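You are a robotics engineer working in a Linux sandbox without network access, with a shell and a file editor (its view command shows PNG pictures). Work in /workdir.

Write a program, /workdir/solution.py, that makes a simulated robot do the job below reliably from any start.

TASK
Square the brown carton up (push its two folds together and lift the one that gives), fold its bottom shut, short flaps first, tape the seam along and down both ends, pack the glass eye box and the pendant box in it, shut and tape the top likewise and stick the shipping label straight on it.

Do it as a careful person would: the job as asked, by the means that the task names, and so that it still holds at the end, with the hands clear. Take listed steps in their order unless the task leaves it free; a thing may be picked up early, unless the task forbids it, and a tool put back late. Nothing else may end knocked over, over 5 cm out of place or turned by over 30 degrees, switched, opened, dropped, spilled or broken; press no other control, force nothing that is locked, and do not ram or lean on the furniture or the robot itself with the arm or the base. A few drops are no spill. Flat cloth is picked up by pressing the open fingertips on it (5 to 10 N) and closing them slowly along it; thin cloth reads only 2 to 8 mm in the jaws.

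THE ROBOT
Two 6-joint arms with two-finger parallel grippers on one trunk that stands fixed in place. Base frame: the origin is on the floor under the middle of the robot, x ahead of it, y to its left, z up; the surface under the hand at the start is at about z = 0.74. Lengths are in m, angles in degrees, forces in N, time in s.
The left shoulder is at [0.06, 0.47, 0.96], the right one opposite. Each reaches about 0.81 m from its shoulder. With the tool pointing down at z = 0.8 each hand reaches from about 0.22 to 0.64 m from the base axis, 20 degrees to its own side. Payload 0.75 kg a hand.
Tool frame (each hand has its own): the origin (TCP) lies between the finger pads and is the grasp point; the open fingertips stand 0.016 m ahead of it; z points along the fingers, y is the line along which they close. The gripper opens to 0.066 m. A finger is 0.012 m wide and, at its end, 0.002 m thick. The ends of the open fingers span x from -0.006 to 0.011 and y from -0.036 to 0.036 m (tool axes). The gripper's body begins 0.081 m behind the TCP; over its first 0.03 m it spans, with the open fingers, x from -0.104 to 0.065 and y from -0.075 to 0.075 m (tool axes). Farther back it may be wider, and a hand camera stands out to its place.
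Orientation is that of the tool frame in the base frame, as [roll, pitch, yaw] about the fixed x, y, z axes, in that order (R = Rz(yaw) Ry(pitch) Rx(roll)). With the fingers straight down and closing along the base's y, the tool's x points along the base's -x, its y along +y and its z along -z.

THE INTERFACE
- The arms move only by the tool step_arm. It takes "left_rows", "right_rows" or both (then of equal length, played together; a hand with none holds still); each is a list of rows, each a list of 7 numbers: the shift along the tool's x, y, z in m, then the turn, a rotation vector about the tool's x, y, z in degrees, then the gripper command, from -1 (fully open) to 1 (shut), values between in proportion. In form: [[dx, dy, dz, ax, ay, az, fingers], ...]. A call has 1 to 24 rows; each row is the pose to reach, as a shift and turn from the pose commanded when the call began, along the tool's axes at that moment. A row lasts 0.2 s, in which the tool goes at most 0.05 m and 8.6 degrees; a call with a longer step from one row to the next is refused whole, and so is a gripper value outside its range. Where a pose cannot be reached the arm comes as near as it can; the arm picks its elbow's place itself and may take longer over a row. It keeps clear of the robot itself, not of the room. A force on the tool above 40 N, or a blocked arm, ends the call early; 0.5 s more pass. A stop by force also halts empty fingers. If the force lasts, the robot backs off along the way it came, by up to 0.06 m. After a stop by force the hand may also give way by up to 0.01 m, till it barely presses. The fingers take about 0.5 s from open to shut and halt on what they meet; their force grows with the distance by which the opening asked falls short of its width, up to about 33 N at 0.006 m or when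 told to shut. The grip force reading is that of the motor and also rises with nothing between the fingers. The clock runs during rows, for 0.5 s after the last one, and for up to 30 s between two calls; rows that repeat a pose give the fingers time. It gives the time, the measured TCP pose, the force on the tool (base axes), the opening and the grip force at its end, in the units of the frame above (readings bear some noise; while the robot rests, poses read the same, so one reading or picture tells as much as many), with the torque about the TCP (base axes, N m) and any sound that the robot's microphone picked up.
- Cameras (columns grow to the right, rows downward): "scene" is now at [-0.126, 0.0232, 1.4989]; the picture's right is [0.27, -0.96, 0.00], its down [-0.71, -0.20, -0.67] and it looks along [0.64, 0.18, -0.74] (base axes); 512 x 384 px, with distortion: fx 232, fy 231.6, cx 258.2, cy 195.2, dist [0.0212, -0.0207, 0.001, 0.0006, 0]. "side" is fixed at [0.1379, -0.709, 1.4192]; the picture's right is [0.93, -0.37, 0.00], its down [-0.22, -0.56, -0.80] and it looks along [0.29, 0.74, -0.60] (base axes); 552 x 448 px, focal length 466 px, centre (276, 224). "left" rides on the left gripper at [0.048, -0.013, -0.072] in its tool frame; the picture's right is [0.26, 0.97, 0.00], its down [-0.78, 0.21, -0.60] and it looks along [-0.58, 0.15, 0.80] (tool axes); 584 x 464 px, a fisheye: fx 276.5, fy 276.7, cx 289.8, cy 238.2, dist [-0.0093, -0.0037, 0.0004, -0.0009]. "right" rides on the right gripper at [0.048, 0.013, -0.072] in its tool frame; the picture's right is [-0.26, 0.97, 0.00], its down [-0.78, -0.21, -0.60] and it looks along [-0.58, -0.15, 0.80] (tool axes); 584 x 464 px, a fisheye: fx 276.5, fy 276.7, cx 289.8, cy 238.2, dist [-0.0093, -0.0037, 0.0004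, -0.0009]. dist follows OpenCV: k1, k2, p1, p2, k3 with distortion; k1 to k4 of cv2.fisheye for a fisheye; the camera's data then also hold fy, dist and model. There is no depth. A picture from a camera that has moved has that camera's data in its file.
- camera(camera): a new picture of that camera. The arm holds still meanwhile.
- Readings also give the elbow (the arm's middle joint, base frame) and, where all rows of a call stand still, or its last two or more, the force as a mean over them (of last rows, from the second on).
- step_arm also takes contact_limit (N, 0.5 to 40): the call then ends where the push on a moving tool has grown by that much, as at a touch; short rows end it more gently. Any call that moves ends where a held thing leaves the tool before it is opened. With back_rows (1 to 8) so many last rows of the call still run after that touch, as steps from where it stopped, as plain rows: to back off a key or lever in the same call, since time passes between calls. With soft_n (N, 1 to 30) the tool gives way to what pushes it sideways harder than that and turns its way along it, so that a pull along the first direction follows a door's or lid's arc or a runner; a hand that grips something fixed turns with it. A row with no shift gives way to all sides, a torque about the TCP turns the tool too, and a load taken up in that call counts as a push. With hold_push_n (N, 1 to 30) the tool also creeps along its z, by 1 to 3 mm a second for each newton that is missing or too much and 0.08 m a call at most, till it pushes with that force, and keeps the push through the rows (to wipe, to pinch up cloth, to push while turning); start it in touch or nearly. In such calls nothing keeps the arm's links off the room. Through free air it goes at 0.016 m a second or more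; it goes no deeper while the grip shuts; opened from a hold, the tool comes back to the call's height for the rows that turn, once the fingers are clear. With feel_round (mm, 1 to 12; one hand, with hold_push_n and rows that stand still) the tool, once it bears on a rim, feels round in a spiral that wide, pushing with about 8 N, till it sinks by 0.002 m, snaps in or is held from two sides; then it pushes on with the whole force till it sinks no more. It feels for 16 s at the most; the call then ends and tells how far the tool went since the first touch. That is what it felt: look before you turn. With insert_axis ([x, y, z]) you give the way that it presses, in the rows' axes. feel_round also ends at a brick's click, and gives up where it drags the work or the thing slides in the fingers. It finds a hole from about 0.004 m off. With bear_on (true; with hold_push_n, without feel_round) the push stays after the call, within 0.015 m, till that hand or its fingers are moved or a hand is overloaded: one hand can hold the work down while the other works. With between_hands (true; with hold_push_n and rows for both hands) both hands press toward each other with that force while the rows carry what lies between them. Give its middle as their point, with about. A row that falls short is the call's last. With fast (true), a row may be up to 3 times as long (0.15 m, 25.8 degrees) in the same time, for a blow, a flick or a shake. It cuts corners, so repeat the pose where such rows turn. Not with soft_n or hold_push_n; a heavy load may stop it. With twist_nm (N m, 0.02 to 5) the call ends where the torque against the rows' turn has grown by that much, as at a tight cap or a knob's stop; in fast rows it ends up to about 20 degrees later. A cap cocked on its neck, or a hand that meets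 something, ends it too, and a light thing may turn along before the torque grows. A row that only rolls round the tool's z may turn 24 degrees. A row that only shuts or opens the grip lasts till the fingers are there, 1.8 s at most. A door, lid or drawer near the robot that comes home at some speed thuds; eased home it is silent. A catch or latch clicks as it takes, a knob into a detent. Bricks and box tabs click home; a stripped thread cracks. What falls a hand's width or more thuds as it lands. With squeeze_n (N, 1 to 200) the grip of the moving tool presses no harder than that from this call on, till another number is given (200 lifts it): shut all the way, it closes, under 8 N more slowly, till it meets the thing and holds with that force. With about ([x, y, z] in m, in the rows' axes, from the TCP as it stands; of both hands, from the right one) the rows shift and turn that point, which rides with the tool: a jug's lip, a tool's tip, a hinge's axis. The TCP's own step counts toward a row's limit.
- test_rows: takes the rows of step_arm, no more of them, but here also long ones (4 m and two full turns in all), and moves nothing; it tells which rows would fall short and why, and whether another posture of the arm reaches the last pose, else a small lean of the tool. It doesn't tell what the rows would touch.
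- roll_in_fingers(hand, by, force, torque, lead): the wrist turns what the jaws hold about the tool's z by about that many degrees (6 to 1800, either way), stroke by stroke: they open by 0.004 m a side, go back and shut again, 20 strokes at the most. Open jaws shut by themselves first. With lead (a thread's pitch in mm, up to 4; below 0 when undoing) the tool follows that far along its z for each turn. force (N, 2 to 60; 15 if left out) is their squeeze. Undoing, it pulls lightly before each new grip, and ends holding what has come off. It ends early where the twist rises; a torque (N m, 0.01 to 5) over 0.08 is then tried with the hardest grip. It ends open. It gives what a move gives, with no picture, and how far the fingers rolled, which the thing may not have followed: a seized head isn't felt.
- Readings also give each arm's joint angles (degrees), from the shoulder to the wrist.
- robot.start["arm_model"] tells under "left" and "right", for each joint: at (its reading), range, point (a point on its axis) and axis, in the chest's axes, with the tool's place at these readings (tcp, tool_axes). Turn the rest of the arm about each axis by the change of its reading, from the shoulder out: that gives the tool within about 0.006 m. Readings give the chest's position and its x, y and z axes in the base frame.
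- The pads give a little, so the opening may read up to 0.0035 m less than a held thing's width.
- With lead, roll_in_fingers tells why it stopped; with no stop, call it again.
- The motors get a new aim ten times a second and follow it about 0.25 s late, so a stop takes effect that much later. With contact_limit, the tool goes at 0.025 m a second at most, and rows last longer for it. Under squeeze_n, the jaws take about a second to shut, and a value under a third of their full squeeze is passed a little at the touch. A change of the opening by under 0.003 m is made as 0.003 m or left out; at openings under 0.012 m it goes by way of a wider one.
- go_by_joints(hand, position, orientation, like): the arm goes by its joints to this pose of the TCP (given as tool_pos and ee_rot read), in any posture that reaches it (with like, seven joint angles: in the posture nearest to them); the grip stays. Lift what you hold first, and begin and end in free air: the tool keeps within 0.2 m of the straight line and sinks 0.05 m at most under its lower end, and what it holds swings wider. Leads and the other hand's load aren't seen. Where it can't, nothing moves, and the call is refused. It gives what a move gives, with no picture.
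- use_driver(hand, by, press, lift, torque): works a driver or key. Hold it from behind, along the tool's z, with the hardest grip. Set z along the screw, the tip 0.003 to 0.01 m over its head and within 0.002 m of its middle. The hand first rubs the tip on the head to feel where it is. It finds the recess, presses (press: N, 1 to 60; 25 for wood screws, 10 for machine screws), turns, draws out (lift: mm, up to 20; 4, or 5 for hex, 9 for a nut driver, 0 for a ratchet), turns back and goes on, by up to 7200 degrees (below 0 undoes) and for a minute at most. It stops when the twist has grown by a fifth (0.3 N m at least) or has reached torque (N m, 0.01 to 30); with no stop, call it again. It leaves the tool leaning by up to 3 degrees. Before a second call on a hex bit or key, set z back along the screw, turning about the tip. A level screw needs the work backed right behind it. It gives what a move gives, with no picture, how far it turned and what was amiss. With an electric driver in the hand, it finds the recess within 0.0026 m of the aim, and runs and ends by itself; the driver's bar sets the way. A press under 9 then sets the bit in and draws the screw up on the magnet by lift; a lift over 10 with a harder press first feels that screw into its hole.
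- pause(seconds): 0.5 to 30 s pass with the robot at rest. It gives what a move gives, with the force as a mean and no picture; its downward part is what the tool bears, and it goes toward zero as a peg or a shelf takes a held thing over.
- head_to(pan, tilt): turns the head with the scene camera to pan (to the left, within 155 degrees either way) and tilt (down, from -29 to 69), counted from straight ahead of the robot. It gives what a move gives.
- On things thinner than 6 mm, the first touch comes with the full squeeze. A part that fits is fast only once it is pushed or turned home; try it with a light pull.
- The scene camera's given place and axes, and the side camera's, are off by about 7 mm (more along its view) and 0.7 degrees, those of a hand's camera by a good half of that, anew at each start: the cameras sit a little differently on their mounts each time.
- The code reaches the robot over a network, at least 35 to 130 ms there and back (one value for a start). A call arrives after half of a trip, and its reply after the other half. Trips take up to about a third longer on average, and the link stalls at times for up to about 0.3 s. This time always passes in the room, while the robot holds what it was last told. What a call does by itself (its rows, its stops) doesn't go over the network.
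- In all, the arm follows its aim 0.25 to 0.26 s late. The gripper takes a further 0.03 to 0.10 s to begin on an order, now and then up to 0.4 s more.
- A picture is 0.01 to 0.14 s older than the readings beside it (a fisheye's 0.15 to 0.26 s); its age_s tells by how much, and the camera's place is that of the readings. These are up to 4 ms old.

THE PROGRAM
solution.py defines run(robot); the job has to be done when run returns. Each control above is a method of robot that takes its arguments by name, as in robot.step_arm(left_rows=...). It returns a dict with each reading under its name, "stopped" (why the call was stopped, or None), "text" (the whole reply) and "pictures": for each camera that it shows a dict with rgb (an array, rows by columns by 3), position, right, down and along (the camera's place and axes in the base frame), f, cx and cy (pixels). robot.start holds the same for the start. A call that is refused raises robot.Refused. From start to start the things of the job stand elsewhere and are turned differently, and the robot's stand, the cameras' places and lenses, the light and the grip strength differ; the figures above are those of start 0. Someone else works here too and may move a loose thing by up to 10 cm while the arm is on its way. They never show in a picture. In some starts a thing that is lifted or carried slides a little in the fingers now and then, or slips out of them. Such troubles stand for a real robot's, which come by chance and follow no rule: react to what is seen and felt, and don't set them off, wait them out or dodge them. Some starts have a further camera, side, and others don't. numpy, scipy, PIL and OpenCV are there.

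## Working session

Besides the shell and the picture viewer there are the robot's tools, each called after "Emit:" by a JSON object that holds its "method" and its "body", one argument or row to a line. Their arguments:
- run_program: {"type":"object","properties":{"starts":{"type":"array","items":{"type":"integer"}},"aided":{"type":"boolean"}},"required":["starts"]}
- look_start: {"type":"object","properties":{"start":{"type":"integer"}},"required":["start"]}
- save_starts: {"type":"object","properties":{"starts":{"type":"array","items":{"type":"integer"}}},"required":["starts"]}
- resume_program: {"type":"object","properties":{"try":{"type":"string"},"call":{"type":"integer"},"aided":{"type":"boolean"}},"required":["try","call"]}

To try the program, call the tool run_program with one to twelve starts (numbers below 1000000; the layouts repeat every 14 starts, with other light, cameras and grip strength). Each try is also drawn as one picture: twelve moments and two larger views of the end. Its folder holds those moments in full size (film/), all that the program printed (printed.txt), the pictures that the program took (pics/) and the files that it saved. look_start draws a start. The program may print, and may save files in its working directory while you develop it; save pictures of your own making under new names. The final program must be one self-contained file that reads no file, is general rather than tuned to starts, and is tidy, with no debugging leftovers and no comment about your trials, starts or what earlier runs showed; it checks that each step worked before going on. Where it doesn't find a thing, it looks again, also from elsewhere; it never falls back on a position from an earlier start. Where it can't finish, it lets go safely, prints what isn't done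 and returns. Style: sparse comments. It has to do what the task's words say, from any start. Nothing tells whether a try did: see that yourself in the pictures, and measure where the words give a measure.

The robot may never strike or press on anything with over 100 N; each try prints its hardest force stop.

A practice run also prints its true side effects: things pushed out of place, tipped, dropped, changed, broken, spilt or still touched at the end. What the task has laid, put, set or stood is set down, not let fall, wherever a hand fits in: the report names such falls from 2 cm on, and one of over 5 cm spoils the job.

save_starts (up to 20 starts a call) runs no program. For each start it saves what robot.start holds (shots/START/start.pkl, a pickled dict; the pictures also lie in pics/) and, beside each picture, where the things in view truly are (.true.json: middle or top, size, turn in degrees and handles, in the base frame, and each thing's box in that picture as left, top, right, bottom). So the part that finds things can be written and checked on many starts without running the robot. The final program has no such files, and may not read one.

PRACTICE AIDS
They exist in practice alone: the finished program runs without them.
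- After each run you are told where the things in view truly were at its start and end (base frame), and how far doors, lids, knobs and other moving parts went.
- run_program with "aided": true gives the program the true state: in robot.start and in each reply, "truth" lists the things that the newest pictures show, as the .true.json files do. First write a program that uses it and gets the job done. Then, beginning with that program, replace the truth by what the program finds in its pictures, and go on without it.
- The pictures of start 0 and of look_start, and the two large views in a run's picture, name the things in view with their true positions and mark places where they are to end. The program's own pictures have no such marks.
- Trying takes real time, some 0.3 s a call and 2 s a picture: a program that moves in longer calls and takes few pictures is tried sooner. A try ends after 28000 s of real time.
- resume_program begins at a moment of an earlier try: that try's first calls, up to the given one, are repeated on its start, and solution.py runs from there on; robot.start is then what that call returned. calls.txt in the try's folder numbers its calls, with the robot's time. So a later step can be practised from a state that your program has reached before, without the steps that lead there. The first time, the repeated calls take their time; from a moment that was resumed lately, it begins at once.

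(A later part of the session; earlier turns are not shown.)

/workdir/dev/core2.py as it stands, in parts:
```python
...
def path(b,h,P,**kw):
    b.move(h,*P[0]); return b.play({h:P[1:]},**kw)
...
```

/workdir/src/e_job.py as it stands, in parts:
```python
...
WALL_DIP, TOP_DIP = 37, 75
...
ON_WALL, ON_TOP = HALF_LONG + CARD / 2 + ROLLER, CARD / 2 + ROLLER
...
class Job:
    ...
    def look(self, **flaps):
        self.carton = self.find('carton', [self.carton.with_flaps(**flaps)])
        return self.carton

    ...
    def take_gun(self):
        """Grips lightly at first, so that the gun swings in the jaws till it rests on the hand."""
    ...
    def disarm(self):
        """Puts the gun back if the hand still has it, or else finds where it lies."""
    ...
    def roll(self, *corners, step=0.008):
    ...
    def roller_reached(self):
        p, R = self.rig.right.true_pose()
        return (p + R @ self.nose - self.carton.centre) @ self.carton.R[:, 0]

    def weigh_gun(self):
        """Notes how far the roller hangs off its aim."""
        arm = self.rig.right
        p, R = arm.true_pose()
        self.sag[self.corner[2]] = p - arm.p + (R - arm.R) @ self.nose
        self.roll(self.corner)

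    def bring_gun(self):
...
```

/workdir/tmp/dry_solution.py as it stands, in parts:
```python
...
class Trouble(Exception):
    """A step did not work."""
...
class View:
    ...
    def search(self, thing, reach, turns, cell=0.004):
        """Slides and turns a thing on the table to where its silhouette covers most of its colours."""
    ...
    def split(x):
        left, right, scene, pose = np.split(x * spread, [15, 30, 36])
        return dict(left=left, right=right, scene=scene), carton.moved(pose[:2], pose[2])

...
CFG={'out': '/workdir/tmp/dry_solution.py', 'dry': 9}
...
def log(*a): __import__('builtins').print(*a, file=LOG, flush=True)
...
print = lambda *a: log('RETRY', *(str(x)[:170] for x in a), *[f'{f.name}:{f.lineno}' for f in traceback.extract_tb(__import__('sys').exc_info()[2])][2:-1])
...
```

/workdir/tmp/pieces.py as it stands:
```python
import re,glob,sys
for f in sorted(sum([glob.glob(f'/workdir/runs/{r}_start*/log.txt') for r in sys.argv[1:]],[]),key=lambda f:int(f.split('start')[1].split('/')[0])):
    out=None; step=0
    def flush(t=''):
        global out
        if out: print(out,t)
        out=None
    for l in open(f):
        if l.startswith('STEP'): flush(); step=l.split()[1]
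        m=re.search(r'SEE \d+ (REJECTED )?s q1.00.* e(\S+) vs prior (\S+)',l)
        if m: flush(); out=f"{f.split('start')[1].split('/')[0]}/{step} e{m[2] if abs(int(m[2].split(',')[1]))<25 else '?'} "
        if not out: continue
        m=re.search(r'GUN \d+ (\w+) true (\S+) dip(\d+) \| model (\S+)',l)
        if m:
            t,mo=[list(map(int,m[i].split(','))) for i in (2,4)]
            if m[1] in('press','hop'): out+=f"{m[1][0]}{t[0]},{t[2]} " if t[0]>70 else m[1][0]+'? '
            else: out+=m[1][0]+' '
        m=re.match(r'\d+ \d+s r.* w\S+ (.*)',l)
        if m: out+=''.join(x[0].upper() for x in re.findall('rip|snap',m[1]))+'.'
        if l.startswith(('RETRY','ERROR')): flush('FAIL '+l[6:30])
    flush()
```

```bash
cd /workdir; python3 tmp/pieces.py 099 | cut -c1-200; grep -n "def lay_tape" -A32 tmp/src_098/e_job.py
```

```text
1/5 e0,-5,-2 ....R.p120,-46 .r .h99,17 SR.d RR.t R.S. FAIL the tape did not tear of
1/5 e-2,-6,1 ....R.p120,-41 .r .h103,22 .d RRR.t R.S......... 
1/7 e-3,-4,1 ....R.p120,-42 .r .h101,22 SR.d RR.t R.S. FAIL the tape did not tear of
1/7 e-2,-4,0 ....R.p119,-40 .r R.h102,19 .d RR.t R.S....... 
1/14 e3,-5,-2 ....R.p119,-36 .r .h101,22 .d SRR.t R.S. FAIL the tape did not tear of
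1/14 e3,-5,-2 ....R.p119,-35 .r .h99,21 .d SRR.t RR.S. FAIL the tape did not tear of
1/14 e3,-6,-2 ....R.p120,-37 .r R.h97,24 .d RR.t RR.S.......... 
1/16 e3,-3,-2 ....R.p120,-39 R.r R.h100,19 .d RR.t R.S.......... 
5/5 e-9,-4,-1 ....R.p121,-40 .r .h103,22 .d RRR.t R.S....... 
5/7 e-11,-4,1 .......R.p120,-39 .r .h98,19 SR.d RR.t R.S. FAIL the tape did not tear of
5/7 e-2,-2,-3 ....R.p121,-37 .r .h102,23 R.d RR.t R.S........ 
5/14 e-2,0,-3 ....R.p120,-31 .r .h100,26 .d SR.t .S. FAIL the tape did not tear of
5/14 e-4,-3,-3 ....R.p120,-36 .r R.h100,20 R.d RR.t R.S.......... 
5/16 e-1,-1,-3 ....R.p119,-34 .r .h101,22 .d RRR.t R.S....... 
6/5 e-3,1,-2 ....R.p120,-39 R.r .h100,21 R.d RR.t R.S.......... 
6/7 e-8,-6,2 ....R.p119,-41 .r .h102,17 SR.d RRR.t R.S. FAIL the tape did not tear of
6/7 e0,2,-4 ....R.p119,-33 .r R.h100,29 .d R.t R.S........ 
6/14 e0,-2,-3 ....R.p119,-36 .r .h103,21 R.d RR.t R.S........... 
6/16 e-1,-2,-1 ....R.p118,-32 R.r R.h98,25 .d RR.t R.S........... 
7/5 e-12,-6,-2 ....R.p120,-38 .r R.h101,23 .d RR.t R.S.......... 
10/5 e-5,-10,-2 ....R.p120,-39 .r R.h102,20 .d RR.t R.S........ 
11/5 e-11,3,1 ....R.p119,-38 RR.r .h99,21 R.d RR.t R.S......... FAIL stopped in row 1 (right 
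13/5 e-12,-8,1 ....R.p120,-40 .r .h102,19 R.d RR.t R.S....... 
13/7 e-4,1,-2 ....R.p121,-35 .r R.h101,27 .d RR.t R.S........ 
13/14 e-2,0,-2 ....R.p119,-33 .r .h98,25 .d SRR.t RR.S. FAIL the tape did not tear of
13/14 e-5,0,-1 ....R.p121,-35 R.r R.h101,24 .d RR.t RR.S....... 
13/16 e0,-1,-3 ....R.p119,-35 .r .h100,26 .d SRR.t RR.S. FAIL the tape did not tear of
13/16 e-3,0,-3 ....R.p120,-36 .r R.h99,26 .d RR.t R.S....... 
17/5 e1,0,-3 .....R..R.p120,-35 .r R.h101,15 .d RR.t .S.......... 
17/7 e? .............. FAIL the tape did not take on
17/7 e? .............. FAIL the tape did not take on
17/7 e? ....R.p? .r .h? .d SRR.t R.S. FAIL the tape did not tear of
17/7 e? ....R.p? .r .h? SR.d RR.t R.S. FAIL the tape did not tear of
17/7 e? ..........R.p? .r .h? .d .t S.RS. FAIL the tape did not tear of
17/7 e? .............. FAIL Trouble('the tape did no
18/5 e-4,1,-2 ....R.p120,-37 .r R.h101,26 .d RR.t R.S....... 
18/7 e-2,0,-2 ....R.p120,-36 .r R.h101,27 .d RR.t R.S....... 
18/14 e0,1,-4 ....R.p120,-33 R.r R.h99,26 .d R.t RR.S....... 
18/16 e0,0,-4 ....R.p120,-32 .r R.h100,24 .d RR.t R.S....... 
23/5 e-4,-2,0 ....R.p119,-42 .r .h100,19 SR.d RR.t R.S. FAIL the tape did not tear of
23/5 e-6,-2,0 ....R.p121,-41 .r R.h102,18 .d RR.t R.S.......... 
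23/7 e-14,-4,4 .......R.p120,-43 .r .h96,15 SR.d R.t R.S. FAIL the tape did not tear of
23/7 e-9,-5,1 ....R.p120,-44 .r .h102,20 SR.d RR.t R.S. FAIL the tape did not tear of
23/7 e-4,1,0 ....R.p125,-39 .r .h88,23 R.d RR.t R.S....... 
23/14 e-3,-2,0 ....R.p119,-38 .r .h103,18 .d SRR.t R.S. FAIL the tape did not tear of
23/14 e-6,-7,2 ....R.p119,-40 .r R.h100,15 .d RRR.t R.S..... FAIL stopped in row 6 (right 
23/16 e-5,-5,0 ....R.p121,-41 .r .h102,19 R.d RR.t R.S........ 
26/5 e-5,2,-1 .......R.p119,-39 .r .h100,16 SR.d R.t R.S. FAIL the tape did not tear of
26/5 e-6,0,0 .......R.p120,-39 .r .h100,16 .d SRR.t R.S. FAIL the tape did not tear of
26/5 e-6,0,-1 ....R.p120,-39 .r R.h100,22 .d RR.t R.S........... 
26/7 e-5,1,-2 ....R.p120,-39 .r .h101,21 .d SRRR.t R.S. FAIL the tape did not tear of
26/7 e-10,-2,0 .......R.p120,-43 .r .h99,14 .d SRRR.t R.S. FAIL the tape did not tear of
26/7 e-2,3,-3 ....R.p120,-39 .r .h100,20 SR.d RRR.t R.S. FAIL the tape did not tear of
26/7 e-6,3,-1 ....R.p119,-38 .r .h101,23 .d SRRR.t R.S. FAIL the tape did not tear of
26/7 e-8,1,0 ..........R.p121,-39 .r .h99,16 SR.d RR.t R.S. FAIL the tape did not tear of
26/7 e-7,-1,-1 ....R.p119,-40 .r .h101,14 SR.d RR.t R.S. FAIL Trouble('the tape did no
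506:    def lay_tape(self, start=-0.030):
507-        """Rolls a strip up the right end wall and along the seam to past its middle."""
508-        rig, pressed = self.rig, ON_WALL - 0.026
509-        for w in np.arange(start, start + 0.014, 0.004):
510-            self.roll((ON_WALL + 0.012, w - 0.008, WALL_DIP), (ON_WALL + 0.005, w, WALL_DIP), step=0.012)
511-            self.weigh_gun()
512-            self.roll((pressed, w, WALL_DIP), step=0.012)
513-            self.peek('press')
514-            if 'rip' in rig.heard:
515-                break
516-        else:
517-            raise Trouble('the tape did not take on the end wall')
518-        self.roll((pressed, 0.004, WALL_DIP), (pressed, ON_TOP + 0.008, 45), step=0.005)
519-        self.peek('hop')
520-        self.roll((pressed, ON_TOP - 0.011, 55), step=0.005)
521-        self.peek('down')
522-        self.roll((pressed - 0.015, ON_TOP - 0.013, TOP_DIP), (0.025, ON_TOP - 0.013, TOP_DIP))
523-        self.peek('top')
524-        rig.shift('left', self.carton.R @ [-0.01, 0, 0.03])
525-        rig.shift('left', self.carton.R @ [-0.12, 0, 0.06])
526-        self.roll((-0.03, ON_TOP - 0.013, TOP_DIP))
527-        self.peek('end')
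528-        self.roll((-0.03, 0.05, TOP_DIP), (0.10, 0.06, TOP_DIP), step=0.012)
529-        if 'snap' not in rig.heard:
530-            raise Trouble('the tape did not tear off')
531-        self.roll((0.16, 0.11, 60), step=0.014)
532-
533-    # ------------------------------------------------------------ packing
534-
535-    def pick_box(self, name):
536-        """Takes a box across its width, leaning the hand away from whatever stands close by."""
537-        rig, box = self.rig, self.things[name]
538-
```

```bash
cd /workdir; python3 tmp/pieces.py 098 | cut -c1-200 | head -30; grep -n "STEP 7" -A45 runs/099_start26/log.txt | tail -24 | cut -c1-190; grep SAVED runs/099_start26/log.txt
```

```text
4/8 e-3,-5,-1 .. 
4/13 e? .. 
4/25 e0,-3,-2 .. 
4/30 e?  FAIL AttributeError("'NoneTyp
5/8 e-4,-5,-3 .. 
6/8 e?  FAIL AttributeError("'NoneTyp
7/8 e?  FAIL AttributeError("'NoneTyp
8/8 e?  FAIL AttributeError("'NoneTyp
9/8 e-5,-1,-1 .. 
9/13 e-5,-1,-1 .. 
9/25 e0,-1,-3 .. 
9/30 e1,-3,-4 .. 
10/8 e-9,-10,1 .. 
10/13 e? .. 
11/8 e-4,5,-2 .. 
11/13 e-9,2,0 .. 
13/8 e? .. 
414-419 750s r(592,-253,1001) e6,-17,-11 r3 F12,-3,-4 w22.0 # rip 
415-  GUN 420 press true 120,-2,-39 dip41 | model 112,1,-33 | cmd 92,8,-14 | j1 -1.6 F11,5,-4 w22.0 c371,-76 az-42 F90 K90 rip
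416-421 752s r(592,-253,1031) e4,-14,-12 r3 F3,-2,-8 w22.0  
417-  GUN 422 rim true 119,-2,-15 dip42 | model 110,0,-8 | cmd 92,8,16 | j1 -1.3 F3,0,-8 w22.0 c371,-76 az-42 F90 K90 
418-423 754s r(575,-239,1089) e-1,-1,-12 r1 F7,1,-4 w22.0  
419-  GUN 424 hop true 101,1,21 dip49 | model 91,3,28 | cmd 89,7,42 | j1 0.1 F5,6,-4 w22.0 c371,-76 az-42 F90 K90 
420-425 756s r(560,-226,1085) e-1,-2,-4 r2 F7,0,0 w21.7  
421-  GUN 426 down true 93,1,14 dip54 | model 88,4,14 | cmd 89,7,15 | j1 -0.2 F5,5,0 w21.7 c371,-76 az-42 F90 K90 
422-427 760s r(465,-145,1123) e0,-2,0 r1 F5,2,2 w21.7 # snap, rip, rip, rip 
423-  GUN 428 top true 26,-1,14 dip74 | model 23,4,12 | cmd 25,5,10 | j1 -0.0 F2,5,2 w21.7 c371,-76 az-42 F90 K90 snap, rip, rip, rip
424-429 761s l(309,-20,956) e-2,0,-2 r0 F0,-1,-2 w65.5  
425-430 762s l(219,59,1016) e1,0,0 r0 F1,-5,1 w65.5  
426-431 764s r(423,-109,1123) e0,-1,0 r1 F4,3,1 w21.7 # rip 
427-432 768s r(521,-194,1183) e-1,-2,-7 r1 F-5,-1,-7 w21.7 # snap 
428-RETRY the tape did not tear off where it should; trying again
429-433 770s r(521,-224,1263) e0,-2,-7 r1 F-6,-1,-10 w21.7  
430-  NOTE detour r 102 0 0
431-436 782s r(432,-456,1045) e-1,-2,-6 r1 F4,1,-3 w21.7  
432-437 784s r(432,-456,1045) e-2,-2,-6 r1 F5,1,-3 w21.7  
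433-438 785s r(432,-456,835) e-2,-1,2 r1 F1,0,0 w22.0  
434-439 787s r(432,-456,765) e-1,-2,2 r0 F-2,-1,6 w22.0  
435-440 788s r(432,-454,763) e0,-4,3 r0 F-6,-2,10 w21.7  
436-441 789s r(432,-453,762) e2,-4,5 r1 F-2,-2,7 w21.7  
437-442 790s r(430,-452,761) e4,-5,6 r1 F2,-2,12 w21.7  
SAVED after0 call 66
SAVED after1 call 145
SAVED after2 call 172
SAVED after3 call 204
SAVED after4 call 214
SAVED after5 call 362
SAVED after6 call 397
```

```bash
cd /workdir; cat src/d_eyes.py; cat src/mk.py src/x1.py
```

```text
# ---------------------------------------------------------------- pictures

# Ranges of hue, saturation and value once the table is white.
COLOURS = dict(card=((20, 52), (0.3, 1), (0.14, 9)), tape=((18, 44), (0.7, 1), (0.2, 9)), red=((-22, 15), (0.42, 1), (0.2, 9)),
               teal=((140, 215), (0.3, 1), (0.12, 9)), purple=((245, 330), (0.3, 1), (0.1, 9)),
               print=((-30, 150), (0.22, 1), (0, 9)), dark=((-30, 330), (0, 1), (0, 0.36)), white=((-30, 330), (0, 0.2), (0.6, 9)))
CORNERS = np.array(list(product((-0.5, 0.5), repeat=3)))


def hsv(rgb):
    out = cv2.cvtColor(rgb.reshape(1, -1, 3).astype(np.float32), cv2.COLOR_RGB2HSV).reshape(rgb.shape)
    out[..., 0] = wrap(out[..., 0], around=150)
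    return out


def has_colour(rgb, name):
    low, high = np.transpose(COLOURS[name])
    return ((hsv(rgb) >= low) & (hsv(rgb) <= high)).all(-1)


def is_background(rgb, name):
    """Neither of that colour, nor printed on it, nor so dark that it may be an arm in front of it."""
    unsure = dict(white=[], teal=['dark', 'print'], purple=['dark', 'print']).get(name, ['dark'])
    return ~np.any([has_colour(rgb, colour) for colour in (name, *unsure)], 0)


def stack(panels):
    return [np.array(column, float) for column in zip(*panels)]


def cast(origin, rays, panels):
    """After how many of its lengths each ray meets a box, and the normal of the face that it meets."""
    centres, axes, sizes = stack(panels)
    start, way = np.einsum('bi,bij->bj', origin - centres, axes), np.einsum('ni,bij->nbj', rays, axes) + 1e-12
    a, b = (-sizes / 2 - start) / way, (sizes / 2 - start) / way
    entry = np.minimum(a, b)
    depth = np.where(entry.max(-1).clip(0) < np.maximum(a, b).min(-1), entry.max(-1), np.inf)
    box = depth.argmin(1)
    return depth.min(1), axes[box, :, entry[np.arange(len(rays)), box].argmax(1)]


@dataclass
class Outline:
    """Points on the edges of a model's boxes, and the lines of sight along which the picture has them."""
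    colour: str
    box: np.ndarray
    point: np.ndarray
    axis: np.ndarray
    sight: np.ndarray
    weight: np.ndarray
    expected: int

    def gaps(self, view, parts):
        """In pixels."""
        centres, axes, sizes = (column[self.box] for column in stack(parts[self.colour]))
        normal = np.cross(centres + np.einsum('nij,nj->ni', axes, self.point * sizes) - view.place,
                          axes[np.arange(len(axes)), :, self.axis])
        return view.K[0, 0] * (normal * (self.sight @ view.axes.T)).sum(1) / np.linalg.norm(normal, axis=1)


class View:
    """A picture, balanced so that the table is white, and the camera that took it."""

    def __init__(self, picture, arm=None):
        self.arm, self.name = copy(arm), arm.name if arm else 'scene'
        self.given = np.array(picture['position']), frame(picture['along'], np.array(picture['down']))
        self.place, self.axes = self.given
        self.K = np.array([[picture['f'], 0, picture['cx']], [0, picture.get('fy', picture['f']), picture['cy']], [0, 0, 1]])
        self.dist, self.fisheye = np.array(picture.get('dist', np.zeros(5)), float), picture.get('model') == 'fisheye'
        self.rgb = np.array(picture['rgb'], np.float32)
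        table = self.read(self.pixels(box_points((0.3, -0.45, TABLE), (0.7, 0.45, TABLE), 0.01)))
        level = table.min(1)
        self.rgb /= np.maximum(np.median(table[level >= 0.8 * np.percentile(level, 99)], 0), 20)

    def correct(self, cal):
        """Places the camera by a calibration: its own turn and shift, or all of its arm's."""
        place, axes = self.given
        if self.arm:
            self.arm.cal = cal
            (p0, R0), (p, R) = self.arm.reading, self.arm.true_pose()
            place, axes, cal = p + R @ R0.T @ (place - p0), R @ R0.T @ axes, cal[6:12]
        self.place, self.axes = place + axes @ cal[3:] / 1000, axes @ turn(cal[:3])

    def pixels(self, P):
        q = (np.reshape(P, (-1, 3)) - self.place) @ self.axes
        flat = q[:, :2] / np.maximum(q[:, 2:], 1e-6)
        if self.fisheye:
            uv = cv2.fisheye.distortPoints(flat[None], self.K, self.dist)[0]
        else:
            uv = cv2.projectPoints(np.c_[flat, np.ones(len(q))], np.zeros(3), np.zeros(3), self.K, self.dist)[0][:, 0]
        return np.where(np.linalg.norm(flat, axis=1, keepdims=True) < 1.5, uv, -99).reshape(*np.shape(P)[:-1], 2)

    def sights(self, uv):
        """Lines of sight in the camera's own axes."""
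        flat = (cv2.fisheye if self.fisheye else cv2).undistortPoints(np.array([uv], float), self.K, self.dist).reshape(-1, 2)
        return np.c_[flat, np.ones(len(flat))] / np.sqrt(1 + (flat ** 2).sum(1, keepdims=True))

    def read(self, uv):
        """Colours between the pixels; black outside the picture."""
        return np.stack([ndimage.map_coordinates(layer, [uv[..., 1], uv[..., 0]], order=1)
                         for layer in np.moveaxis(self.rgb, 2, 0)], -1)

    def search(self, thing, reach, turns, cell=0.004):
        """Slides and turns a thing on the table to where its silhouette covers most of its colours."""
        corners = np.vstack([c + CORNERS * size @ axes.T for c, axes, size in thing.panels()])
        middle, steps = corners.mean(0), int(reach / cell)
        half = int(min(1.5 * np.linalg.norm(corners - middle, axis=1).max(), 0.4) / cell)
        grid = np.mgrid[-half - steps:half + steps + 1, -half - steps:half + steps + 1, :1][..., 0].T * cell
        rgb = self.read(self.pixels(middle + grid))
        maps = {c: has_colour(rgb, c).astype(np.float32) - is_background(rgb, c) for c in thing.parts()}
        distance = np.linalg.norm(grid[half:-half, half:-half], axis=-1)
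        results = []
        for angle in turns:
            score, covered = 0, np.zeros((2 * half + 1,) * 2, np.uint8)
            for colour, panels in reversed(thing.moved((0, 0), angle).parts().items()):
                shape = np.zeros_like(covered)
                for centre, axes, size in panels:
                    rays = centre + CORNERS * size @ axes.T - self.place
                    flat = self.place + rays * (middle[2] - self.place[2]) / np.minimum(rays[:, 2:], -0.01) - middle
                    cv2.fillConvexPoly(shape, cv2.convexHull(np.int32(16 * (flat[:, :2] / cell + half))), 1, shift=4)
                shape, covered = shape & ~covered, shape | covered
                rim = cv2.dilate(shape, None, iterations=2) - shape
                score = score + cv2.matchTemplate(maps[colour], np.float32(shape) - np.float32(rim) / 2, cv2.TM_CCORR)
            score = score / covered.sum() - 0.05 * distance / reach - 0.0004 * abs(angle)
            row, column = np.unravel_index(score.argmax(), score.shape)
            results.append((score.max(), (column - steps) * cell, (row - steps) * cell, angle))
        score, dx, dy, angle = max(results)
        return thing.moved((dx, dy), angle), score

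    def outline(self, colour, panels, reach):
        """Looks for each piece of the model's silhouette and ridges within `reach` pixels."""
        centres, axes, sizes = stack(panels)
        pixel = np.linalg.norm(centres.mean(0) - self.place) / self.K[0, 0]
        edges = [(b, axis, *np.insert(corner, axis, (i + 0.5) / n - 0.5))
                 for b in range(len(panels)) for axis in range(3) for corner in CORNERS[:4, 1:]
                 for n in [int(sizes[b, axis] / max(2 * pixel, 0.003) + 0.5)] for i in range(n)]
        (box, axis), point = np.int32(edges)[:, :2].T, np.array(edges)[:, 2:]
        P, D = centres[box] + np.einsum('nij,nj->ni', axes[box], point * sizes[box]), axes[box, :, axis]
        N = np.cross(P - self.place, D)
        N /= np.linalg.norm(N, axis=1, keepdims=True)
        N *= np.sign((N * (P - centres[box])).sum(1, keepdims=True))
        depth, face = map(np.array, zip(*(cast(self.place, P + N * pixel * k - self.place, panels) for k in (-2.5, 0, 0.1, 1.5, 2.5))))
        ridge = np.isfinite(depth[[0, 4]]).all(0) & (depth[1] > 0.999) & (np.abs((face[0] * face[4]).sum(1)) < 0.7) & (colour == 'card')
        seen = ridge | np.isinf(depth[2:]).all(0)
        box, axis, point, P, D, N, ridge = (a[seen] for a in (box, axis, point, P, D, N, ridge))
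        uv = self.pixels(P)
        normal = (self.pixels(P + 0.001 * D) - uv) @ [[0, 1], [-1, 0]]
        normal *= np.sign((normal * (self.pixels(P + 0.001 * N) - uv)).sum(1, keepdims=True))
        normal /= np.linalg.norm(normal, axis=1, keepdims=True) + 1e-9
        along = np.arange(-reach - 2, reach + 2.1, 0.5)
        rgb = self.read(uv[:, None] + along[:, None] * normal[:, None])
        step = np.linalg.norm(rgb[:, 2:] - rgb[:, :-2], axis=-1)
        before, strength, after = step[:, 2:-4], step[:, 3:-3], step[:, 4:-2]
        inside, outside = rgb[:, :-8], rgb[:, 8:]
        change = hsv(outside) - hsv(inside)
        shaded_table = (change[..., 1] < -0.2) & (change[..., 2] > -0.03)
        beyond = np.where(ridge[:, None], has_colour(outside, colour), is_background(outside, colour) | shaded_table)
        valid = has_colour(inside, colour) & beyond & (strength > np.maximum(before, after))
        merit = valid * strength / (1 + (along[4:-4] / reach) ** 2)
        rows = np.flatnonzero(merit.max(1) > 0.04)
        before, strength, after = (a[rows, merit[rows].argmax(1)] for a in (before, strength, after))
        offset = along[4:-4][merit[rows].argmax(1)] + 0.25 * (after - before) / (2 * strength - before - after)
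        sight = self.sights(np.vstack([uv[rows] + offset[:, None] * normal[rows], [0, 0]]))[:-1]
        return Outline(colour, box[rows], point[rows], axis[rows], sight, np.minimum(strength / 0.15, 1), len(P))

    def fit(self, model, spread, reaches=(7, 4, 2)):
        """Fits model(x), which may also move the camera, with x near zero by `spread`; returns it and its outlines."""
        x = np.zeros(len(spread))
        for reach in reaches:
            outlines = [self.outline(colour, panels, reach) for colour, panels in model(x * spread).parts().items()]

            def misfit(x):
                parts = model(x * spread).parts()
                return np.concatenate([x, *(o.weight * soften(o.gaps(self, parts), reach / 4) / 1.5 for o in outlines)])

            x = least_squares(misfit, x, max_nfev=12, ftol=1e-3).x
        return model(x * spread), outlines


def soften(gaps, scale):
    """Makes gaps far over `scale` count for little."""
    return scale * np.sign(gaps) * np.sqrt(np.log1p((gaps / scale) ** 2))


ARM_SPREAD = np.array([1, 1, 1, 4, 4, 4, 0.4, 0.4, 0.4, 3, 3, 3, 4, 4, 4])
HEAD_SPREAD = np.array([0.5, 0.5, 0.5, 5, 5, 7])


def calibrate(views, carton):
    """Fits both arms, the scene camera and the flat carton to pictures of it."""
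    spread = np.r_[ARM_SPREAD, ARM_SPREAD, HEAD_SPREAD, 0.02, 0.02, 3]

    def split(x):
        left, right, scene, pose = np.split(x * spread, [15, 30, 36])
        return dict(left=left, right=right, scene=scene), carton.moved(pose[:2], pose[2])

    def trace(view, first):
        cals, flat = split(x)
        cal = cals[view.name]
        view.correct(cal)
        if first:
            flat = view.search(flat, 0.08, range(-12, 13, 3))[0]

        def model(change):
            view.correct(cal + (np.r_[np.zeros(6), change, 0, 0, 0] if view.arm else change))
            return flat

        return view.fit(model, np.repeat([3, 15], 3) if first else np.repeat([0.5, 3], 3), (24, 12, 6, 3) if first else (6, 3))[1][0]

    def misfit(x):
        cals, flat = split(x)
        parts, out = flat.parts(), [x]
        for view, outline in zip(views, outlines):
            view.correct(cals[view.name])
            out.append(soften(outline.gaps(view, parts), 3) / (8 if view.arm else 1.5))
        return np.concatenate(out)

    x = np.zeros(len(spread))
    for first in (True, False):
        outlines = [trace(view, first) for view in views]
        x = least_squares(misfit, x, max_nfev=15, ftol=1e-3).x
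    return split(x)


def share(outlines):
    """How much of the expected outline the picture has."""
    return sum(len(o.box) for o in outlines) / max(1, sum(o.expected for o in outlines))


def fit_carton(view, rough):
    def model(x):
        carton = rough.moved(x[:2], x[2]).with_flaps(**{name: rough.flaps[name] + by for name, by in zip(FLAPS, x[4:])})
        return carton.with_shear(rough.shear + x[3]) if rough.pitch else replace(carton, shear=90 + x[3])

    return view.fit(model, np.r_[0.006, 0.006, 2, 8 if rough.pitch else 2, [5] * 4], (6, 4, 3, 2))


def fit_rigid(view, rough):
    return view.fit(lambda x: rough.moved(x[:2], x[2]), (0.01, 0.01, 5), (10, 5, 3) if view.arm else (4, 2, 2))


class Eyes:
    def __init__(self, rig):
        self.rig, self.head = rig, np.zeros(6)

    def view(self, camera='scene'):
        arm = self.rig.arms.get(camera)
        view = View(self.rig.robot.camera(camera=camera)['pictures'][camera], arm)
        view.correct(arm.cal if arm else self.head)
        return view

    def find(self, guesses, camera='scene', reach=0.12, turns=range(-30, 31, 6)):
        """The thing where the camera sees it now, near one of the guesses; or None."""
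        view, fits = self.view(camera), []
        for guess in guesses:
            folds = isinstance(guess, Carton) and guess.shear != FLAT
            rough = view.search(guess, reach, turns)[0]
            rough, score = view.search(rough, 0.03, range(-6, 7, 2), 0.004 if folds else 0.003)
            if score > 0.3:
                thing, outlines = (fit_carton if folds else fit_rigid)(view, rough)
                fits.append((share(outlines), score, thing))
        found, score, thing = max(fits, key=lambda fit: fit[0] + fit[1], default=(0, 0, None))
        self.note(view, found, score, thing)
        return thing if found > (0.15 if view.arm else 0.25) else None

    def held_gun(self, guess):
        """Fits the gun as it hangs in the jaws, turning it about the place where they hold it."""
        view, held = self.view(), guess.at(*GUN_GRIP)

        def model(x):
            R = guess.R @ turn(x[:3])
            return Gun(held + guess.R @ x[3:] - R @ GUN_GRIP, R)

        gun, outlines = view.fit(model, (3, 3, 4, 0.008, 0.003, 0.005), (10, 6, 3, 2))
        self.note(view, share(outlines), 1, gun)
        return gun if share(outlines) > 0.25 else None
#!/usr/bin/env python3
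# mk.py key=value ... : dev build into solution.py (start=, state=run/afterN.pkl, first=, last=, extra=file, truth=0, dry=0,1,..)
import sys,os,glob
cfg={}
for a in sys.argv[1:]:
    k,v=a.split('='); cfg[k]=int(v) if v.lstrip('-').isdigit() else v
src=''.join(open(f).read() for f in sorted(glob.glob('/workdir/src/[a-g]_*.py')))
src+=f'\nCFG={cfg!r}\n'+open('/workdir/src/z_dev.py').read()
if 'extra' in cfg: src+=open('/workdir/src/xh.py').read()+open('/workdir/src/'+cfg['extra']).read()
open(cfg.get('out','/workdir/solution.py'),'w').write(src)
if 'dry' in cfg:
    for s in (range(14) if cfg['dry']=='all' else str(cfg['dry']).split(',')): os.system(f"python3 /workdir/src/dry.py {s} {cfg.get('out','/workdir/solution.py')}")
def extra(job):
    rig, carton = job.rig, job.carton; r=rig.robot
    Q, foot = rot(Z, carton.az), carton.with_shear(90).centre
    foot[2] = TABLE
    ground = dict.fromkeys(SIDE, 0.0)
    def left(u, z, push=0.0, tilt=25):
        p = foot + Q @ [u, -0.008, z + ground['left']]
        return by_tip(p + rig.left.give(p, push * Q[:, 0]), Q @ tool(0, tilt), SHUT)
    def right(u, z, push=0.0):
        p, R = foot + Q @ [u, -0.008, z + ground['right']], Q @ rot(Z, 30) @ rot(X, 17) @ tool(180, 0)
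        return p + rig.right.give(p, -push * Q[:, 0]) - R @ [-0.0035, 0.033, 0.016], R, OPEN
    def sh(tag):
        if r.dry: return 2
        job.eyes.view(); t=r.T; s=t['brown carton left wall']['now']
        a,b=rig.left.tip(),rig.right.true_pose(); b=b[0]+b[1]@[-0.0035,0.033,0.016]
        log('  EXP',tag,'tilt',t['brown carton']['tilt'],'sh',s,'L',np.round(Q.T@(a-foot)*1000-[0,0,ground['left']*1000],1),'R',np.round(Q.T@(b-foot)*1000-[0,0,ground['right']*1000],1)); return s
    rig.travel(left=left(-0.125, 0.12,tilt=8), right=right(0.305, 0.12))
    rig.line(left=left(-0.12, 0.025,tilt=8), right=right(0.305, 0.025))
    rig.line(step=0.008, left=left(-0.117, 0.008,tilt=8), right=right(0.305, 0.008))
    ground = {hand: rig.touch_down(hand) - pose[0][2] for hand, pose in (('left', left(0,0,0,8)), ('right', right(0,0)))}
    log(ground)
    for tilt,z in ((8,-0.002),(8,0.001),(4,-0.002),(12,-0.002)):
        rig.line(step=0.008, left=left(-0.118, z+0.001,0,tilt), right=right(0.303, 0.001))
        rig.line(step=0.004, left=left(-0.1125, z,0,tilt), right=right(0.291, 0))
        rig.line(step=0.004, left=left(-0.1125, z, 9,tilt), right=right(0.291, 0, 9))
        rig.move('right', right(0.29, 0.016, 9), step=0.003)
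        for F in (13,16,19,22,26,30):
            rig.line(step=0.003, hold=2, left=left(-0.1125, z, F,tilt), right=right(0.29, 0.016, F))
            s=sh(f'{tilt} {z} F{F}')
            if s>4: break
        rig.line(step=0.004, left=left(-0.1125, z, 6,tilt), right=right(0.291, 0, 6))
        rig.line(step=0.004, left=left(-0.118, z+0.001,0,tilt), right=right(0.303, 0.001))
        if sh('rest')>2.3:
            rig.move('right',right(0.303,0.04)); rig.move('right',right(0.15,0.04)); rig.move('right',right(0.15,0.006),step=0.005); rig.pause(5)
            rig.move('right',right(0.15,0.04)); rig.move('right',right(0.305,0.04)); sh('flattened')
```

```bash
cd /workdir/src; cat xh.py; cat > x2.py <<'EOF'
def piece(self, var, start=-0.028):
    rig, pressed = self.rig, ON_WALL - 0.026
    for w in np.arange(start, start + 0.014, 0.004):
        self.roll((ON_WALL + 0.012, w - 0.008, WALL_DIP), (ON_WALL + 0.005, w, WALL_DIP), step=0.012)
        self.weigh_gun()
        if 'rip' in self.roll((pressed, w, WALL_DIP), step=0.012): break
    else: raise Trouble('no take')
    self.peek('press'); hop = ON_TOP + 0.015
    wall = min(self.roller_reached(), ON_WALL - 0.005)
    if var == 'A':
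        self.roll((pressed, 0.015, WALL_DIP), step=0.005); self.peek('rim')
        self.roll((wall - 0.014, hop, 43), (wall - 0.018, hop, 47), step=0.005); self.peek('hop'); land = wall - 0.018
    if var == 'B':
        self.roll((pressed, 0.004, WALL_DIP), step=0.005); self.peek('rim')
        self.roll((pressed, hop, 45), step=0.005); self.peek('hop'); land = pressed
    if var == 'C':
        self.roll((pressed, 0.015, WALL_DIP), step=0.008); self.peek('rim')
        self.roll((pressed, hop, 40), step=0.008); self.peek('hop'); land = pressed
    self.roll((land, ON_TOP - 0.011, 55), step=0.005); self.peek('down')
    self.roll((land - 0.015, ON_TOP - 0.013, TOP_DIP), (0.045, ON_TOP - 0.013, TOP_DIP)); self.peek('top')
    self.roll((0.045, ON_TOP + 0.01, TOP_DIP), (0.085, 0.05, TOP_DIP), (0.15, 0.06, TOP_DIP), step=0.012)
    self.roll((ON_WALL + 0.028, 0.035, 55), (ON_WALL + 0.02, -0.03, WALL_DIP), step=0.014)
def extra(job):
    job.take_gun(); job.bring_gun()
    for var in CFG['vars']:
        log('VAR', var)
        try: piece(job, var)
        except Trouble as t:
            log('RETRY', t); job.disarm(); job.look(); job.take_gun(); job.bring_gun()
EOF
cat > ../tmp/pv.py <<'EOF'
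import re,sys,glob,os
d=sys.argv[1] if len(sys.argv)>1 else max(glob.glob('/workdir/runs/*/'),key=os.path.getmtime)
out=''
for l in open(d+'/log.txt'):
    if l.startswith('VAR'): print(out); out=l.strip()+' '
    m=re.search(r'GUN \d+ (\w+) true (\S+) dip(\d+) \| model (\S+)',l)
    if m:
        t,mo=[list(map(int,m[i].split(','))) for i in (2,4)]; out+=f"{m[1][0]}{t[0]},{t[2]}({mo[0]},{mo[2]}) "
    m=re.match(r'\d+ \d+s r.* w\S+ (.*)',l)
    if m: out+=''.join(x[0].upper() for x in re.findall('rip|snap',m[1]))+'.'
    if l.startswith(('RETRY','ERROR')): out+='FAIL '+l[6:60].strip()
print(out)
EOF
python3 mk.py state=099_start26/after6.pkl first=99 extra=x2.py vars=ABCABCABC; grep SAVED ../runs/099_start10/log.txt ../runs/099_start11/log.txt
```

```text
def helpers(job):
    rig=job.rig; off=np.zeros(3)
    def pose(u,w,dip):
        p,R,g=job.roller(u,w,dip); return p+job.carton.R@off,R,g
    def go(u,w,dip,tag='',step=0.012,look=True,fix=0):
        rig.move('right',pose(u,w,dip),step=step,swing=2.5)
        if look:
            t=gun_log(job,tag)
            if fix and t is not None: off[:]+=fix*(np.array([u,0,w])-t)
    return go,off,pose,HALF_LONG+CARD/2+ROLLER,ROLLER+CARD/2
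../runs/099_start10/log.txt:SAVED after0 call 66
../runs/099_start10/log.txt:SAVED after1 call 119
../runs/099_start10/log.txt:SAVED after2 call 146
../runs/099_start10/log.txt:SAVED after3 call 178
../runs/099_start10/log.txt:SAVED after4 call 188
../runs/099_start10/log.txt:SAVED after5 call 230
../runs/099_start11/log.txt:SAVED after0 call 66
../runs/099_start11/log.txt:SAVED after1 call 119
../runs/099_start11/log.txt:SAVED after2 call 146
../runs/099_start11/log.txt:SAVED after3 call 178
../runs/099_start11/log.txt:SAVED after4 call 188
```

Emit:
{"method": "resume_program", "body": {
  "try": "099_start26",
  "call": 397,
  "aided": true
}}

```text
start 26: the program ran to its end; ended at 920 s after 148 calls; force stops 1, the hardest at 40 N; side effects: carton front bottom is still touched; parcel gun is still touched; parcel gun does not stay where it was left; picture: runs/100_start26/film.png
truly, at the start (base frame, m): brown carton middle [0.412, -0.028, 0.742], turned -90.0 degrees; glass eye box middle [0.29, 0.163, 0.765], turned -104.0 degrees; brown carton inside top [0.375, -0.028, 0.836], turned -90.0 degrees; pendant box middle [0.4, 0.18, 0.76], turned -93.0 degrees; shipping label middle [0.51, 0.18, 0.815], turned -90.0 degrees; brown carton left bottom flap middle [0.326, -0.015, 0.749], turned to 0.0 degrees (shut 90.0, open 0.0); brown carton front bottom flap middle [0.322, -0.028, 0.742], turned to 0.0 degrees (shut 90.0, open 0.0); brown carton left wall middle [0.412, -0.015, 0.749], turned to 2.0 degrees (shut 90.0, open 0.0); brown carton back bottom flap middle [0.322, -0.212, 0.752], turned to 0.0 degrees (shut 90.0, open 0.0); brown carton back wall middle [0.412, -0.212, 0.752], turned to 178.0 degrees (shut 90.0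, open 0.0); brown carton left top flap middle [0.498, -0.015, 0.749], turned to 0.0 degrees (shut 90.0, open 0.0); label feeder middle [0.536, 0.18, 0.777], turned -90.0 degrees; brown carton front top flap middle [0.502, -0.028, 0.742], turned to 0.0 degrees (shut 90.0, open 0.0); brown carton back top flap middle [0.502, -0.212, 0.752], turned to 0.0 degrees (shut 90.0, open 0.0); red tape gun middle [0.474, -0.426, 0.769], turned 10.0 degrees
truly, at the end (base frame, m): brown carton middle [0.435, -0.008, 0.876], turned 138.0 degrees; glass eye box middle [0.29, 0.163, 0.765], turned -104.0 degrees; brown carton inside top [0.372, -0.078, 0.914], turned 138.0 degrees; pendant box middle [0.4, 0.18, 0.76], turned -93.0 degrees; shipping label middle [0.51, 0.18, 0.815], turned -90.0 degrees; brown carton right bottom flap middle [0.325, -0.037, 0.916], turned to 89.8 degrees (shut 90.0, open 0.0); brown carton right wall middle [0.291, -0.005, 0.876], turned to 88.2 degrees (shut 90.0, open 0.0); brown carton back bottom flap middle [0.336, -0.11, 0.92], turned to 89.7 degrees (shut 90.0, open 0.0); brown carton front bottom flap middle [0.404, -0.043, 0.92], turned to 90.0 degrees (shut 90.0, open 0.0); red tape gun middle [0.585, -0.261, 0.935], turned 140.0 degrees; brown carton back wall middle [0.305, -0.145, 0.876], turned to 91.8 degrees (shut 90.0, open 0.0); brown carton left bottom flap middle [0.416, -0.116, 0.916], turned to 89.8 degrees (shut 90.0, open 0.0); brown carton right top flap middle [0.291, -0.004, 0.79], turned to -0.3 degrees (shut 90.0, open 0.0); brown carton back top flap middle [0.305, -0.144, 0.786], turned to 0.9 degrees (shut 90.0, open 0.0); brown carton left wall middle [0.449, -0.148, 0.876], turned to 88.2 degrees (shut 90.0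, open 0.0); brown carton front top flap middle [0.435, -0.008, 0.786], turned to -0.1 degrees (shut 90.0, open 0.0)
truly, parts that move: brown carton left bottom flap turns from 90 (shut) to 0 (open) degrees: 0 at the start, -41.2 to 94.1 on the way, 89.8 at the end; brown carton front bottom flap turns from 90 (shut) to 0 (open) degrees: 0 at the start, -1.3 to 90.4 on the way, 90 at the end; brown carton left wall turns from 90 (shut) to 0 (open) degrees: 2 at the start, 2 to 135 on the way, 88.2 at the end; brown carton back bottom flap turns from 90 (shut) to 0 (open) degrees: 0 at the start, -5.7 to 90.3 on the way, 89.7 at the end; brown carton back wall turns from 90 (shut) to 0 (open) degrees: 178 at the start, 45 to 178 on the way, 91.8 at the end; brown carton left top flap turns from 90 (shut) to 0 (open) degrees: 0 at the start, 0 to 0.1 on the way, 0 at the end; brown carton front top flap turns from 90 (shut) to 0 (open) degrees: 0 at the start, -2.9 to 4.7 on the way, -0.1 at the end; brown carton back top flap turns from 90 (shut) to 0 (open) degrees: 0 at the start, -2.4 to 4.2 on the way, 0.9 at the end
```

```bash
cd /workdir; python3 tmp/pv.py
```

```text
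................
VAR A ..R.p119,-37(111,-31) .r115,6(105,16) .h106,21(94,28) .d101,14(96,15) RR.t48,13(43,12) S..
VAR B ..R.p120,-38(111,-31) .r119,-13(109,-4) .h105,20(93,29) .d95,14(89,15) SRR.t46,14(42,12) S..
VAR C ..R.p119,-38(112,-31) .r119,-6(109,6) .h102,17(91,29) .d95,14(89,16) SRR.t45,13(41,13) S..
VAR A ..R.p120,-40(113,-32) .r120,-4(110,6) .h108,16(97,27) R.d114,7(107,10) .t114,6(85,12) ..
VAR B ..R.p120,-41(111,-31) .r120,-16(109,-1) .h105,16(93,29) SR.d96,14(89,21) RR.t47,14(40,18) S..
VAR C ..R.p119,-43(112,-31) .r119,-7(110,8) R.h103,14(93,29) .d97,13(89,21) RR.t48,14(40,18) S..
VAR A ..R.p120,-43(113,-31) .r121,-6(111,9) .h108,14(96,29) R.d108,14(102,20) RR.t45,13(42,15) S..
VAR B ..R.p120,-42(115,-32) .r120,-19(111,-3) R.h105,14(94,29) .d92,14(89,18) RR.t43,14(41,16) S..
VAR C ..R.p120,-44(114,-30) .r120,-9(110,9) .h110,13(99,32) SR.d90,14(89,19) R.t42,13(40,17) S..
```

```bash
cd /workdir; cat > tmp/pt.py <<'EOF'
import re,glob,sys
rows=[]
for f in sum([glob.glob(f'/workdir/runs/{r}_start*/log.txt') for r in sys.argv[1:]],[]):
    cur=None; heard=''
    for l in open(f):
        m=re.match(r'\d+ \d+s r.* w\S+ (.*)',l)
        if m: heard=''.join(x[0].upper() for x in re.findall('rip|snap',m[1]))
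        m=re.search(r'GUN \d+ (\w+) true (\S+) dip(\d+) \| model (\S+) \| cmd (\S+) \| j1 (\S+)',l)
        if m:
            t,mo,c=[list(map(int,m[i].split(','))) for i in (2,4,5)]
            if m[1]=='press': cur=dict(s=f.split('start')[1].split('/')[0]); rows.append(cur)
            cur[m[1]]=(t,int(m[3]),mo,c,float(m[6]),heard)
out=[]
for r in rows:
    if 'top' not in r or r['press'][0][0]<100: continue
    bad=any('S' in r[k][5] for k in ('rim','hop','down','top'))
    p,ri,h,d=[r[k] for k in ('press','rim','hop','down')]
    out.append((bad,p[1],f"{'BAD' if bad else 'ok '} {r['s']:>2} dip{p[1]},{ri[1]},{h[1]} v{p[0][1]:3} pen{p[2][0]-p[3][0]},{ri[2][0]-ri[3][0]} j1{p[4]:5},{ri[4]:5} w{p[0][2]},{ri[0][2]:3} hop{h[0][0]},{h[0][2]} dn{d[0][0]} {ri[5]}|{h[5]}|{d[5]}"))
for o in sorted(out): print(o[2])
EOF
python3 tmp/pt.py 099 100
```

```text
ok  13 dip39,40,48 v  3 pen18,17 j1 -1.5, -1.3 w-40,-15 hop102,19 dn95 ||R
ok   1 dip40,41,49 v -1 pen20,19 j1 -1.7, -1.4 w-40,-13 hop102,19 dn94 |R|
ok   5 dip40,41,49 v  2 pen21,20 j1 -1.6, -1.4 w-40,-13 hop103,22 dn97 ||
ok   5 dip40,42,50 v  0 pen23,21 j1 -1.8, -1.5 w-36,-14 hop100,20 dn95 |R|R
ok   6 dip40,41,48 v -1 pen23,22 j1 -1.7, -1.6 w-33, -7 hop100,29 dn96 |R|
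ok   6 dip40,41,49 v  0 pen23,22 j1 -1.9, -1.7 w-32, -8 hop98,25 dn93 R|R|
ok   6 dip40,41,49 v -2 pen20,19 j1 -1.6, -1.4 w-36,-13 hop103,21 dn95 ||R
ok   6 dip40,42,49 v  1 pen26,25 j1 -2.0, -1.8 w-39,-16 hop100,21 dn88 R||R
ok   7 dip40,41,49 v  3 pen23,22 j1 -1.8, -1.6 w-38,-12 hop101,23 dn94 |R|
ok  11 dip40,41,49 v  5 pen22,21 j1 -1.8, -1.5 w-38,-14 hop99,21 dn91 RR||R
ok  13 dip40,41,48 v  0 pen21,21 j1 -1.7, -1.5 w-35, -9 hop101,27 dn96 |R|
ok  13 dip40,42,49 v  0 pen23,22 j1 -1.9, -1.6 w-35,-12 hop101,24 dn92 R|R|
ok   1 dip41,42,49 v  0 pen22,21 j1 -1.9, -1.6 w-41,-15 hop103,22 dn96 ||
ok   1 dip41,43,49 v  2 pen23,21 j1 -2.1, -1.6 w-37,-14 hop97,24 dn90 |R|
ok   1 dip41,43,50 v -3 pen21,19 j1 -2.0, -1.6 w-39,-17 hop100,19 dn90 R|R|
ok   5 dip41,42,50 v -1 pen24,23 j1 -1.8, -1.6 w-37,-13 hop102,23 dn92 ||R
ok   5 dip41,42,51 v  0 pen19,17 j1 -1.5, -1.2 w-34,-10 hop101,22 dn93 ||
ok  10 dip41,43,51 v  1 pen22,19 j1 -1.9, -1.5 w-39,-16 hop102,20 dn90 |R|
ok  13 dip41,41,48 v -5 pen21,21 j1 -1.7, -1.5 w-36,-10 hop99,26 dn95 |R|
ok  18 dip41,41,49 v  0 pen23,23 j1 -1.7, -1.6 w-37,-10 hop101,26 dn96 |R|
ok  18 dip41,42,49 v  2 pen23,23 j1 -1.7, -1.6 w-36,-13 hop101,27 dn95 |R|
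ok  18 dip41,42,50 v  0 pen24,23 j1 -1.9, -1.6 w-33, -8 hop99,26 dn92 R|R|
ok  18 dip41,42,50 v -1 pen22,21 j1 -1.9, -1.5 w-32,-10 hop100,24 dn92 |R|
ok  23 dip41,39,49 v  3 pen20,1 j1 -1.5,  0.3 w-39, -4 hop88,23 dn80 ||R
ok  23 dip41,42,50 v  0 pen23,22 j1 -1.9, -1.6 w-41,-17 hop102,18 dn92 |R|
ok  23 dip41,43,50 v  3 pen23,19 j1 -1.9, -1.4 w-40,-19 hop100,15 dn91 |R|
ok  26 dip41,41,50 v  2 pen20,14 j1 -1.6, -1.1 w-37,  6 hop106,21 dn101 ||
ok  26 dip41,41,50 v  2 pen21,20 j1 -1.7, -1.5 w-39,-12 hop100,22 dn94 |R|
ok  26 dip41,42,50 v  1 pen22,19 j1 -1.9, -1.5 w-40, -4 hop108,16 dn114 ||R
ok  26 dip41,44,50 v -3 pen23,19 j1 -1.9, -1.4 w-42,-19 hop105,14 dn92 |R|
ok  23 dip42,43,50 v  2 pen20,18 j1 -1.7, -1.3 w-41,-17 hop102,19 dn94 ||R
ok  26 dip42,43,44 v  1 pen20,18 j1 -1.7, -1.3 w-43, -7 hop103,14 dn97 |R|
ok  26 dip42,43,51 v  2 pen22,20 j1 -1.7, -1.4 w-43, -6 hop108,14 dn108 ||R
ok  17 dip43,46,54 v  2 pen21,17 j1 -1.6, -1.1 w-35,-19 hop101,15 dn85 |R|
BAD  1 dip40,42,50 v  1 pen21,19 j1 -1.9, -1.4 w-36,-14 hop101,22 dn94 ||
BAD  6 dip40,41,49 v  4 pen18,16 j1 -1.3, -1.1 w-41,-18 hop102,17 dn93 ||SR
BAD 13 dip40,42,49 v -2 pen22,21 j1 -1.8, -1.5 w-33,-11 hop98,25 dn94 ||
BAD 26 dip40,41,49 v  0 pen18,17 j1 -1.5, -1.3 w-38,-13 hop101,23 dn93 ||
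BAD  1 dip41,42,49 v -1 pen21,21 j1 -1.7, -1.6 w-42,-17 hop101,22 dn94 ||SR
BAD  1 dip41,42,50 v  2 pen23,21 j1 -2.0, -1.6 w-35,-11 hop99,21 dn92 ||
BAD  5 dip41,42,50 v -1 pen23,20 j1 -1.7, -1.5 w-31,-11 hop100,26 dn94 ||
BAD 13 dip41,43,49 v -2 pen21,20 j1 -1.7, -1.5 w-35,-14 hop100,26 dn93 ||
BAD 23 dip41,41,49 v -1 pen20,19 j1 -1.6, -1.4 w-44,-16 hop102,20 dn93 ||SR
BAD 23 dip41,43,50 v -3 pen24,22 j1 -2.0, -1.6 w-42,-17 hop100,19 dn91 ||SR
BAD 23 dip41,44,51 v  0 pen22,19 j1 -1.9, -1.3 w-38,-17 hop103,18 dn93 ||
BAD 26 dip41,42,48 v  0 pen20,18 j1 -1.8, -1.4 w-38,-13 hop105,20 dn95 ||
BAD 26 dip41,42,49 v -2 pen20,18 j1 -1.6, -1.3 w-39,-15 hop101,21 dn93 ||
BAD 26 dip41,43,44 v  0 pen22,19 j1 -1.8, -1.4 w-38, -6 hop102,17 dn95 ||
BAD 26 dip41,43,51 v  0 pen19,16 j1 -1.6, -1.2 w-40,-20 hop101,14 dn89 ||SR
BAD  1 dip42,43,50 v  3 pen25,23 j1 -2.1, -1.6 w-46,-22 hop99,17 dn89 ||SR
BAD  5 dip42,43,50 v -1 pen22,20 j1 -1.7, -1.5 w-39,-18 hop98,19 dn88 ||SR
BAD 23 dip42,43,50 v -1 pen22,21 j1 -1.8, -1.5 w-43,-24 hop96,15 dn90 ||SR
BAD 26 dip42,43,49 v  2 pen20,18 j1 -1.7, -1.4 w-41,-16 hop105,16 dn96 ||SR
BAD 26 dip42,43,51 v -5 pen21,18 j1 -1.8, -1.4 w-39,-15 hop100,20 dn91 ||SR
BAD 26 dip42,44,45 v -1 pen22,18 j1 -2.0, -1.5 w-44, -9 hop110,13 dn90 ||SR
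BAD 26 dip42,44,52 v  2 pen23,19 j1 -1.9, -1.5 w-39,-21 hop100,16 dn85 ||
BAD 26 dip43,44,52 v  0 pen20,17 j1 -1.7, -1.4 w-43,-24 hop99,14 dn84 ||
BAD 26 dip43,45,53 v  1 pen22,19 j1 -1.7, -1.4 w-39,-21 hop100,16 dn87 ||SR
BAD 26 dip44,45,52 v -2 pen19,17 j1 -1.5, -1.2 w-39,-21 hop99,16 dn85 ||SR
```

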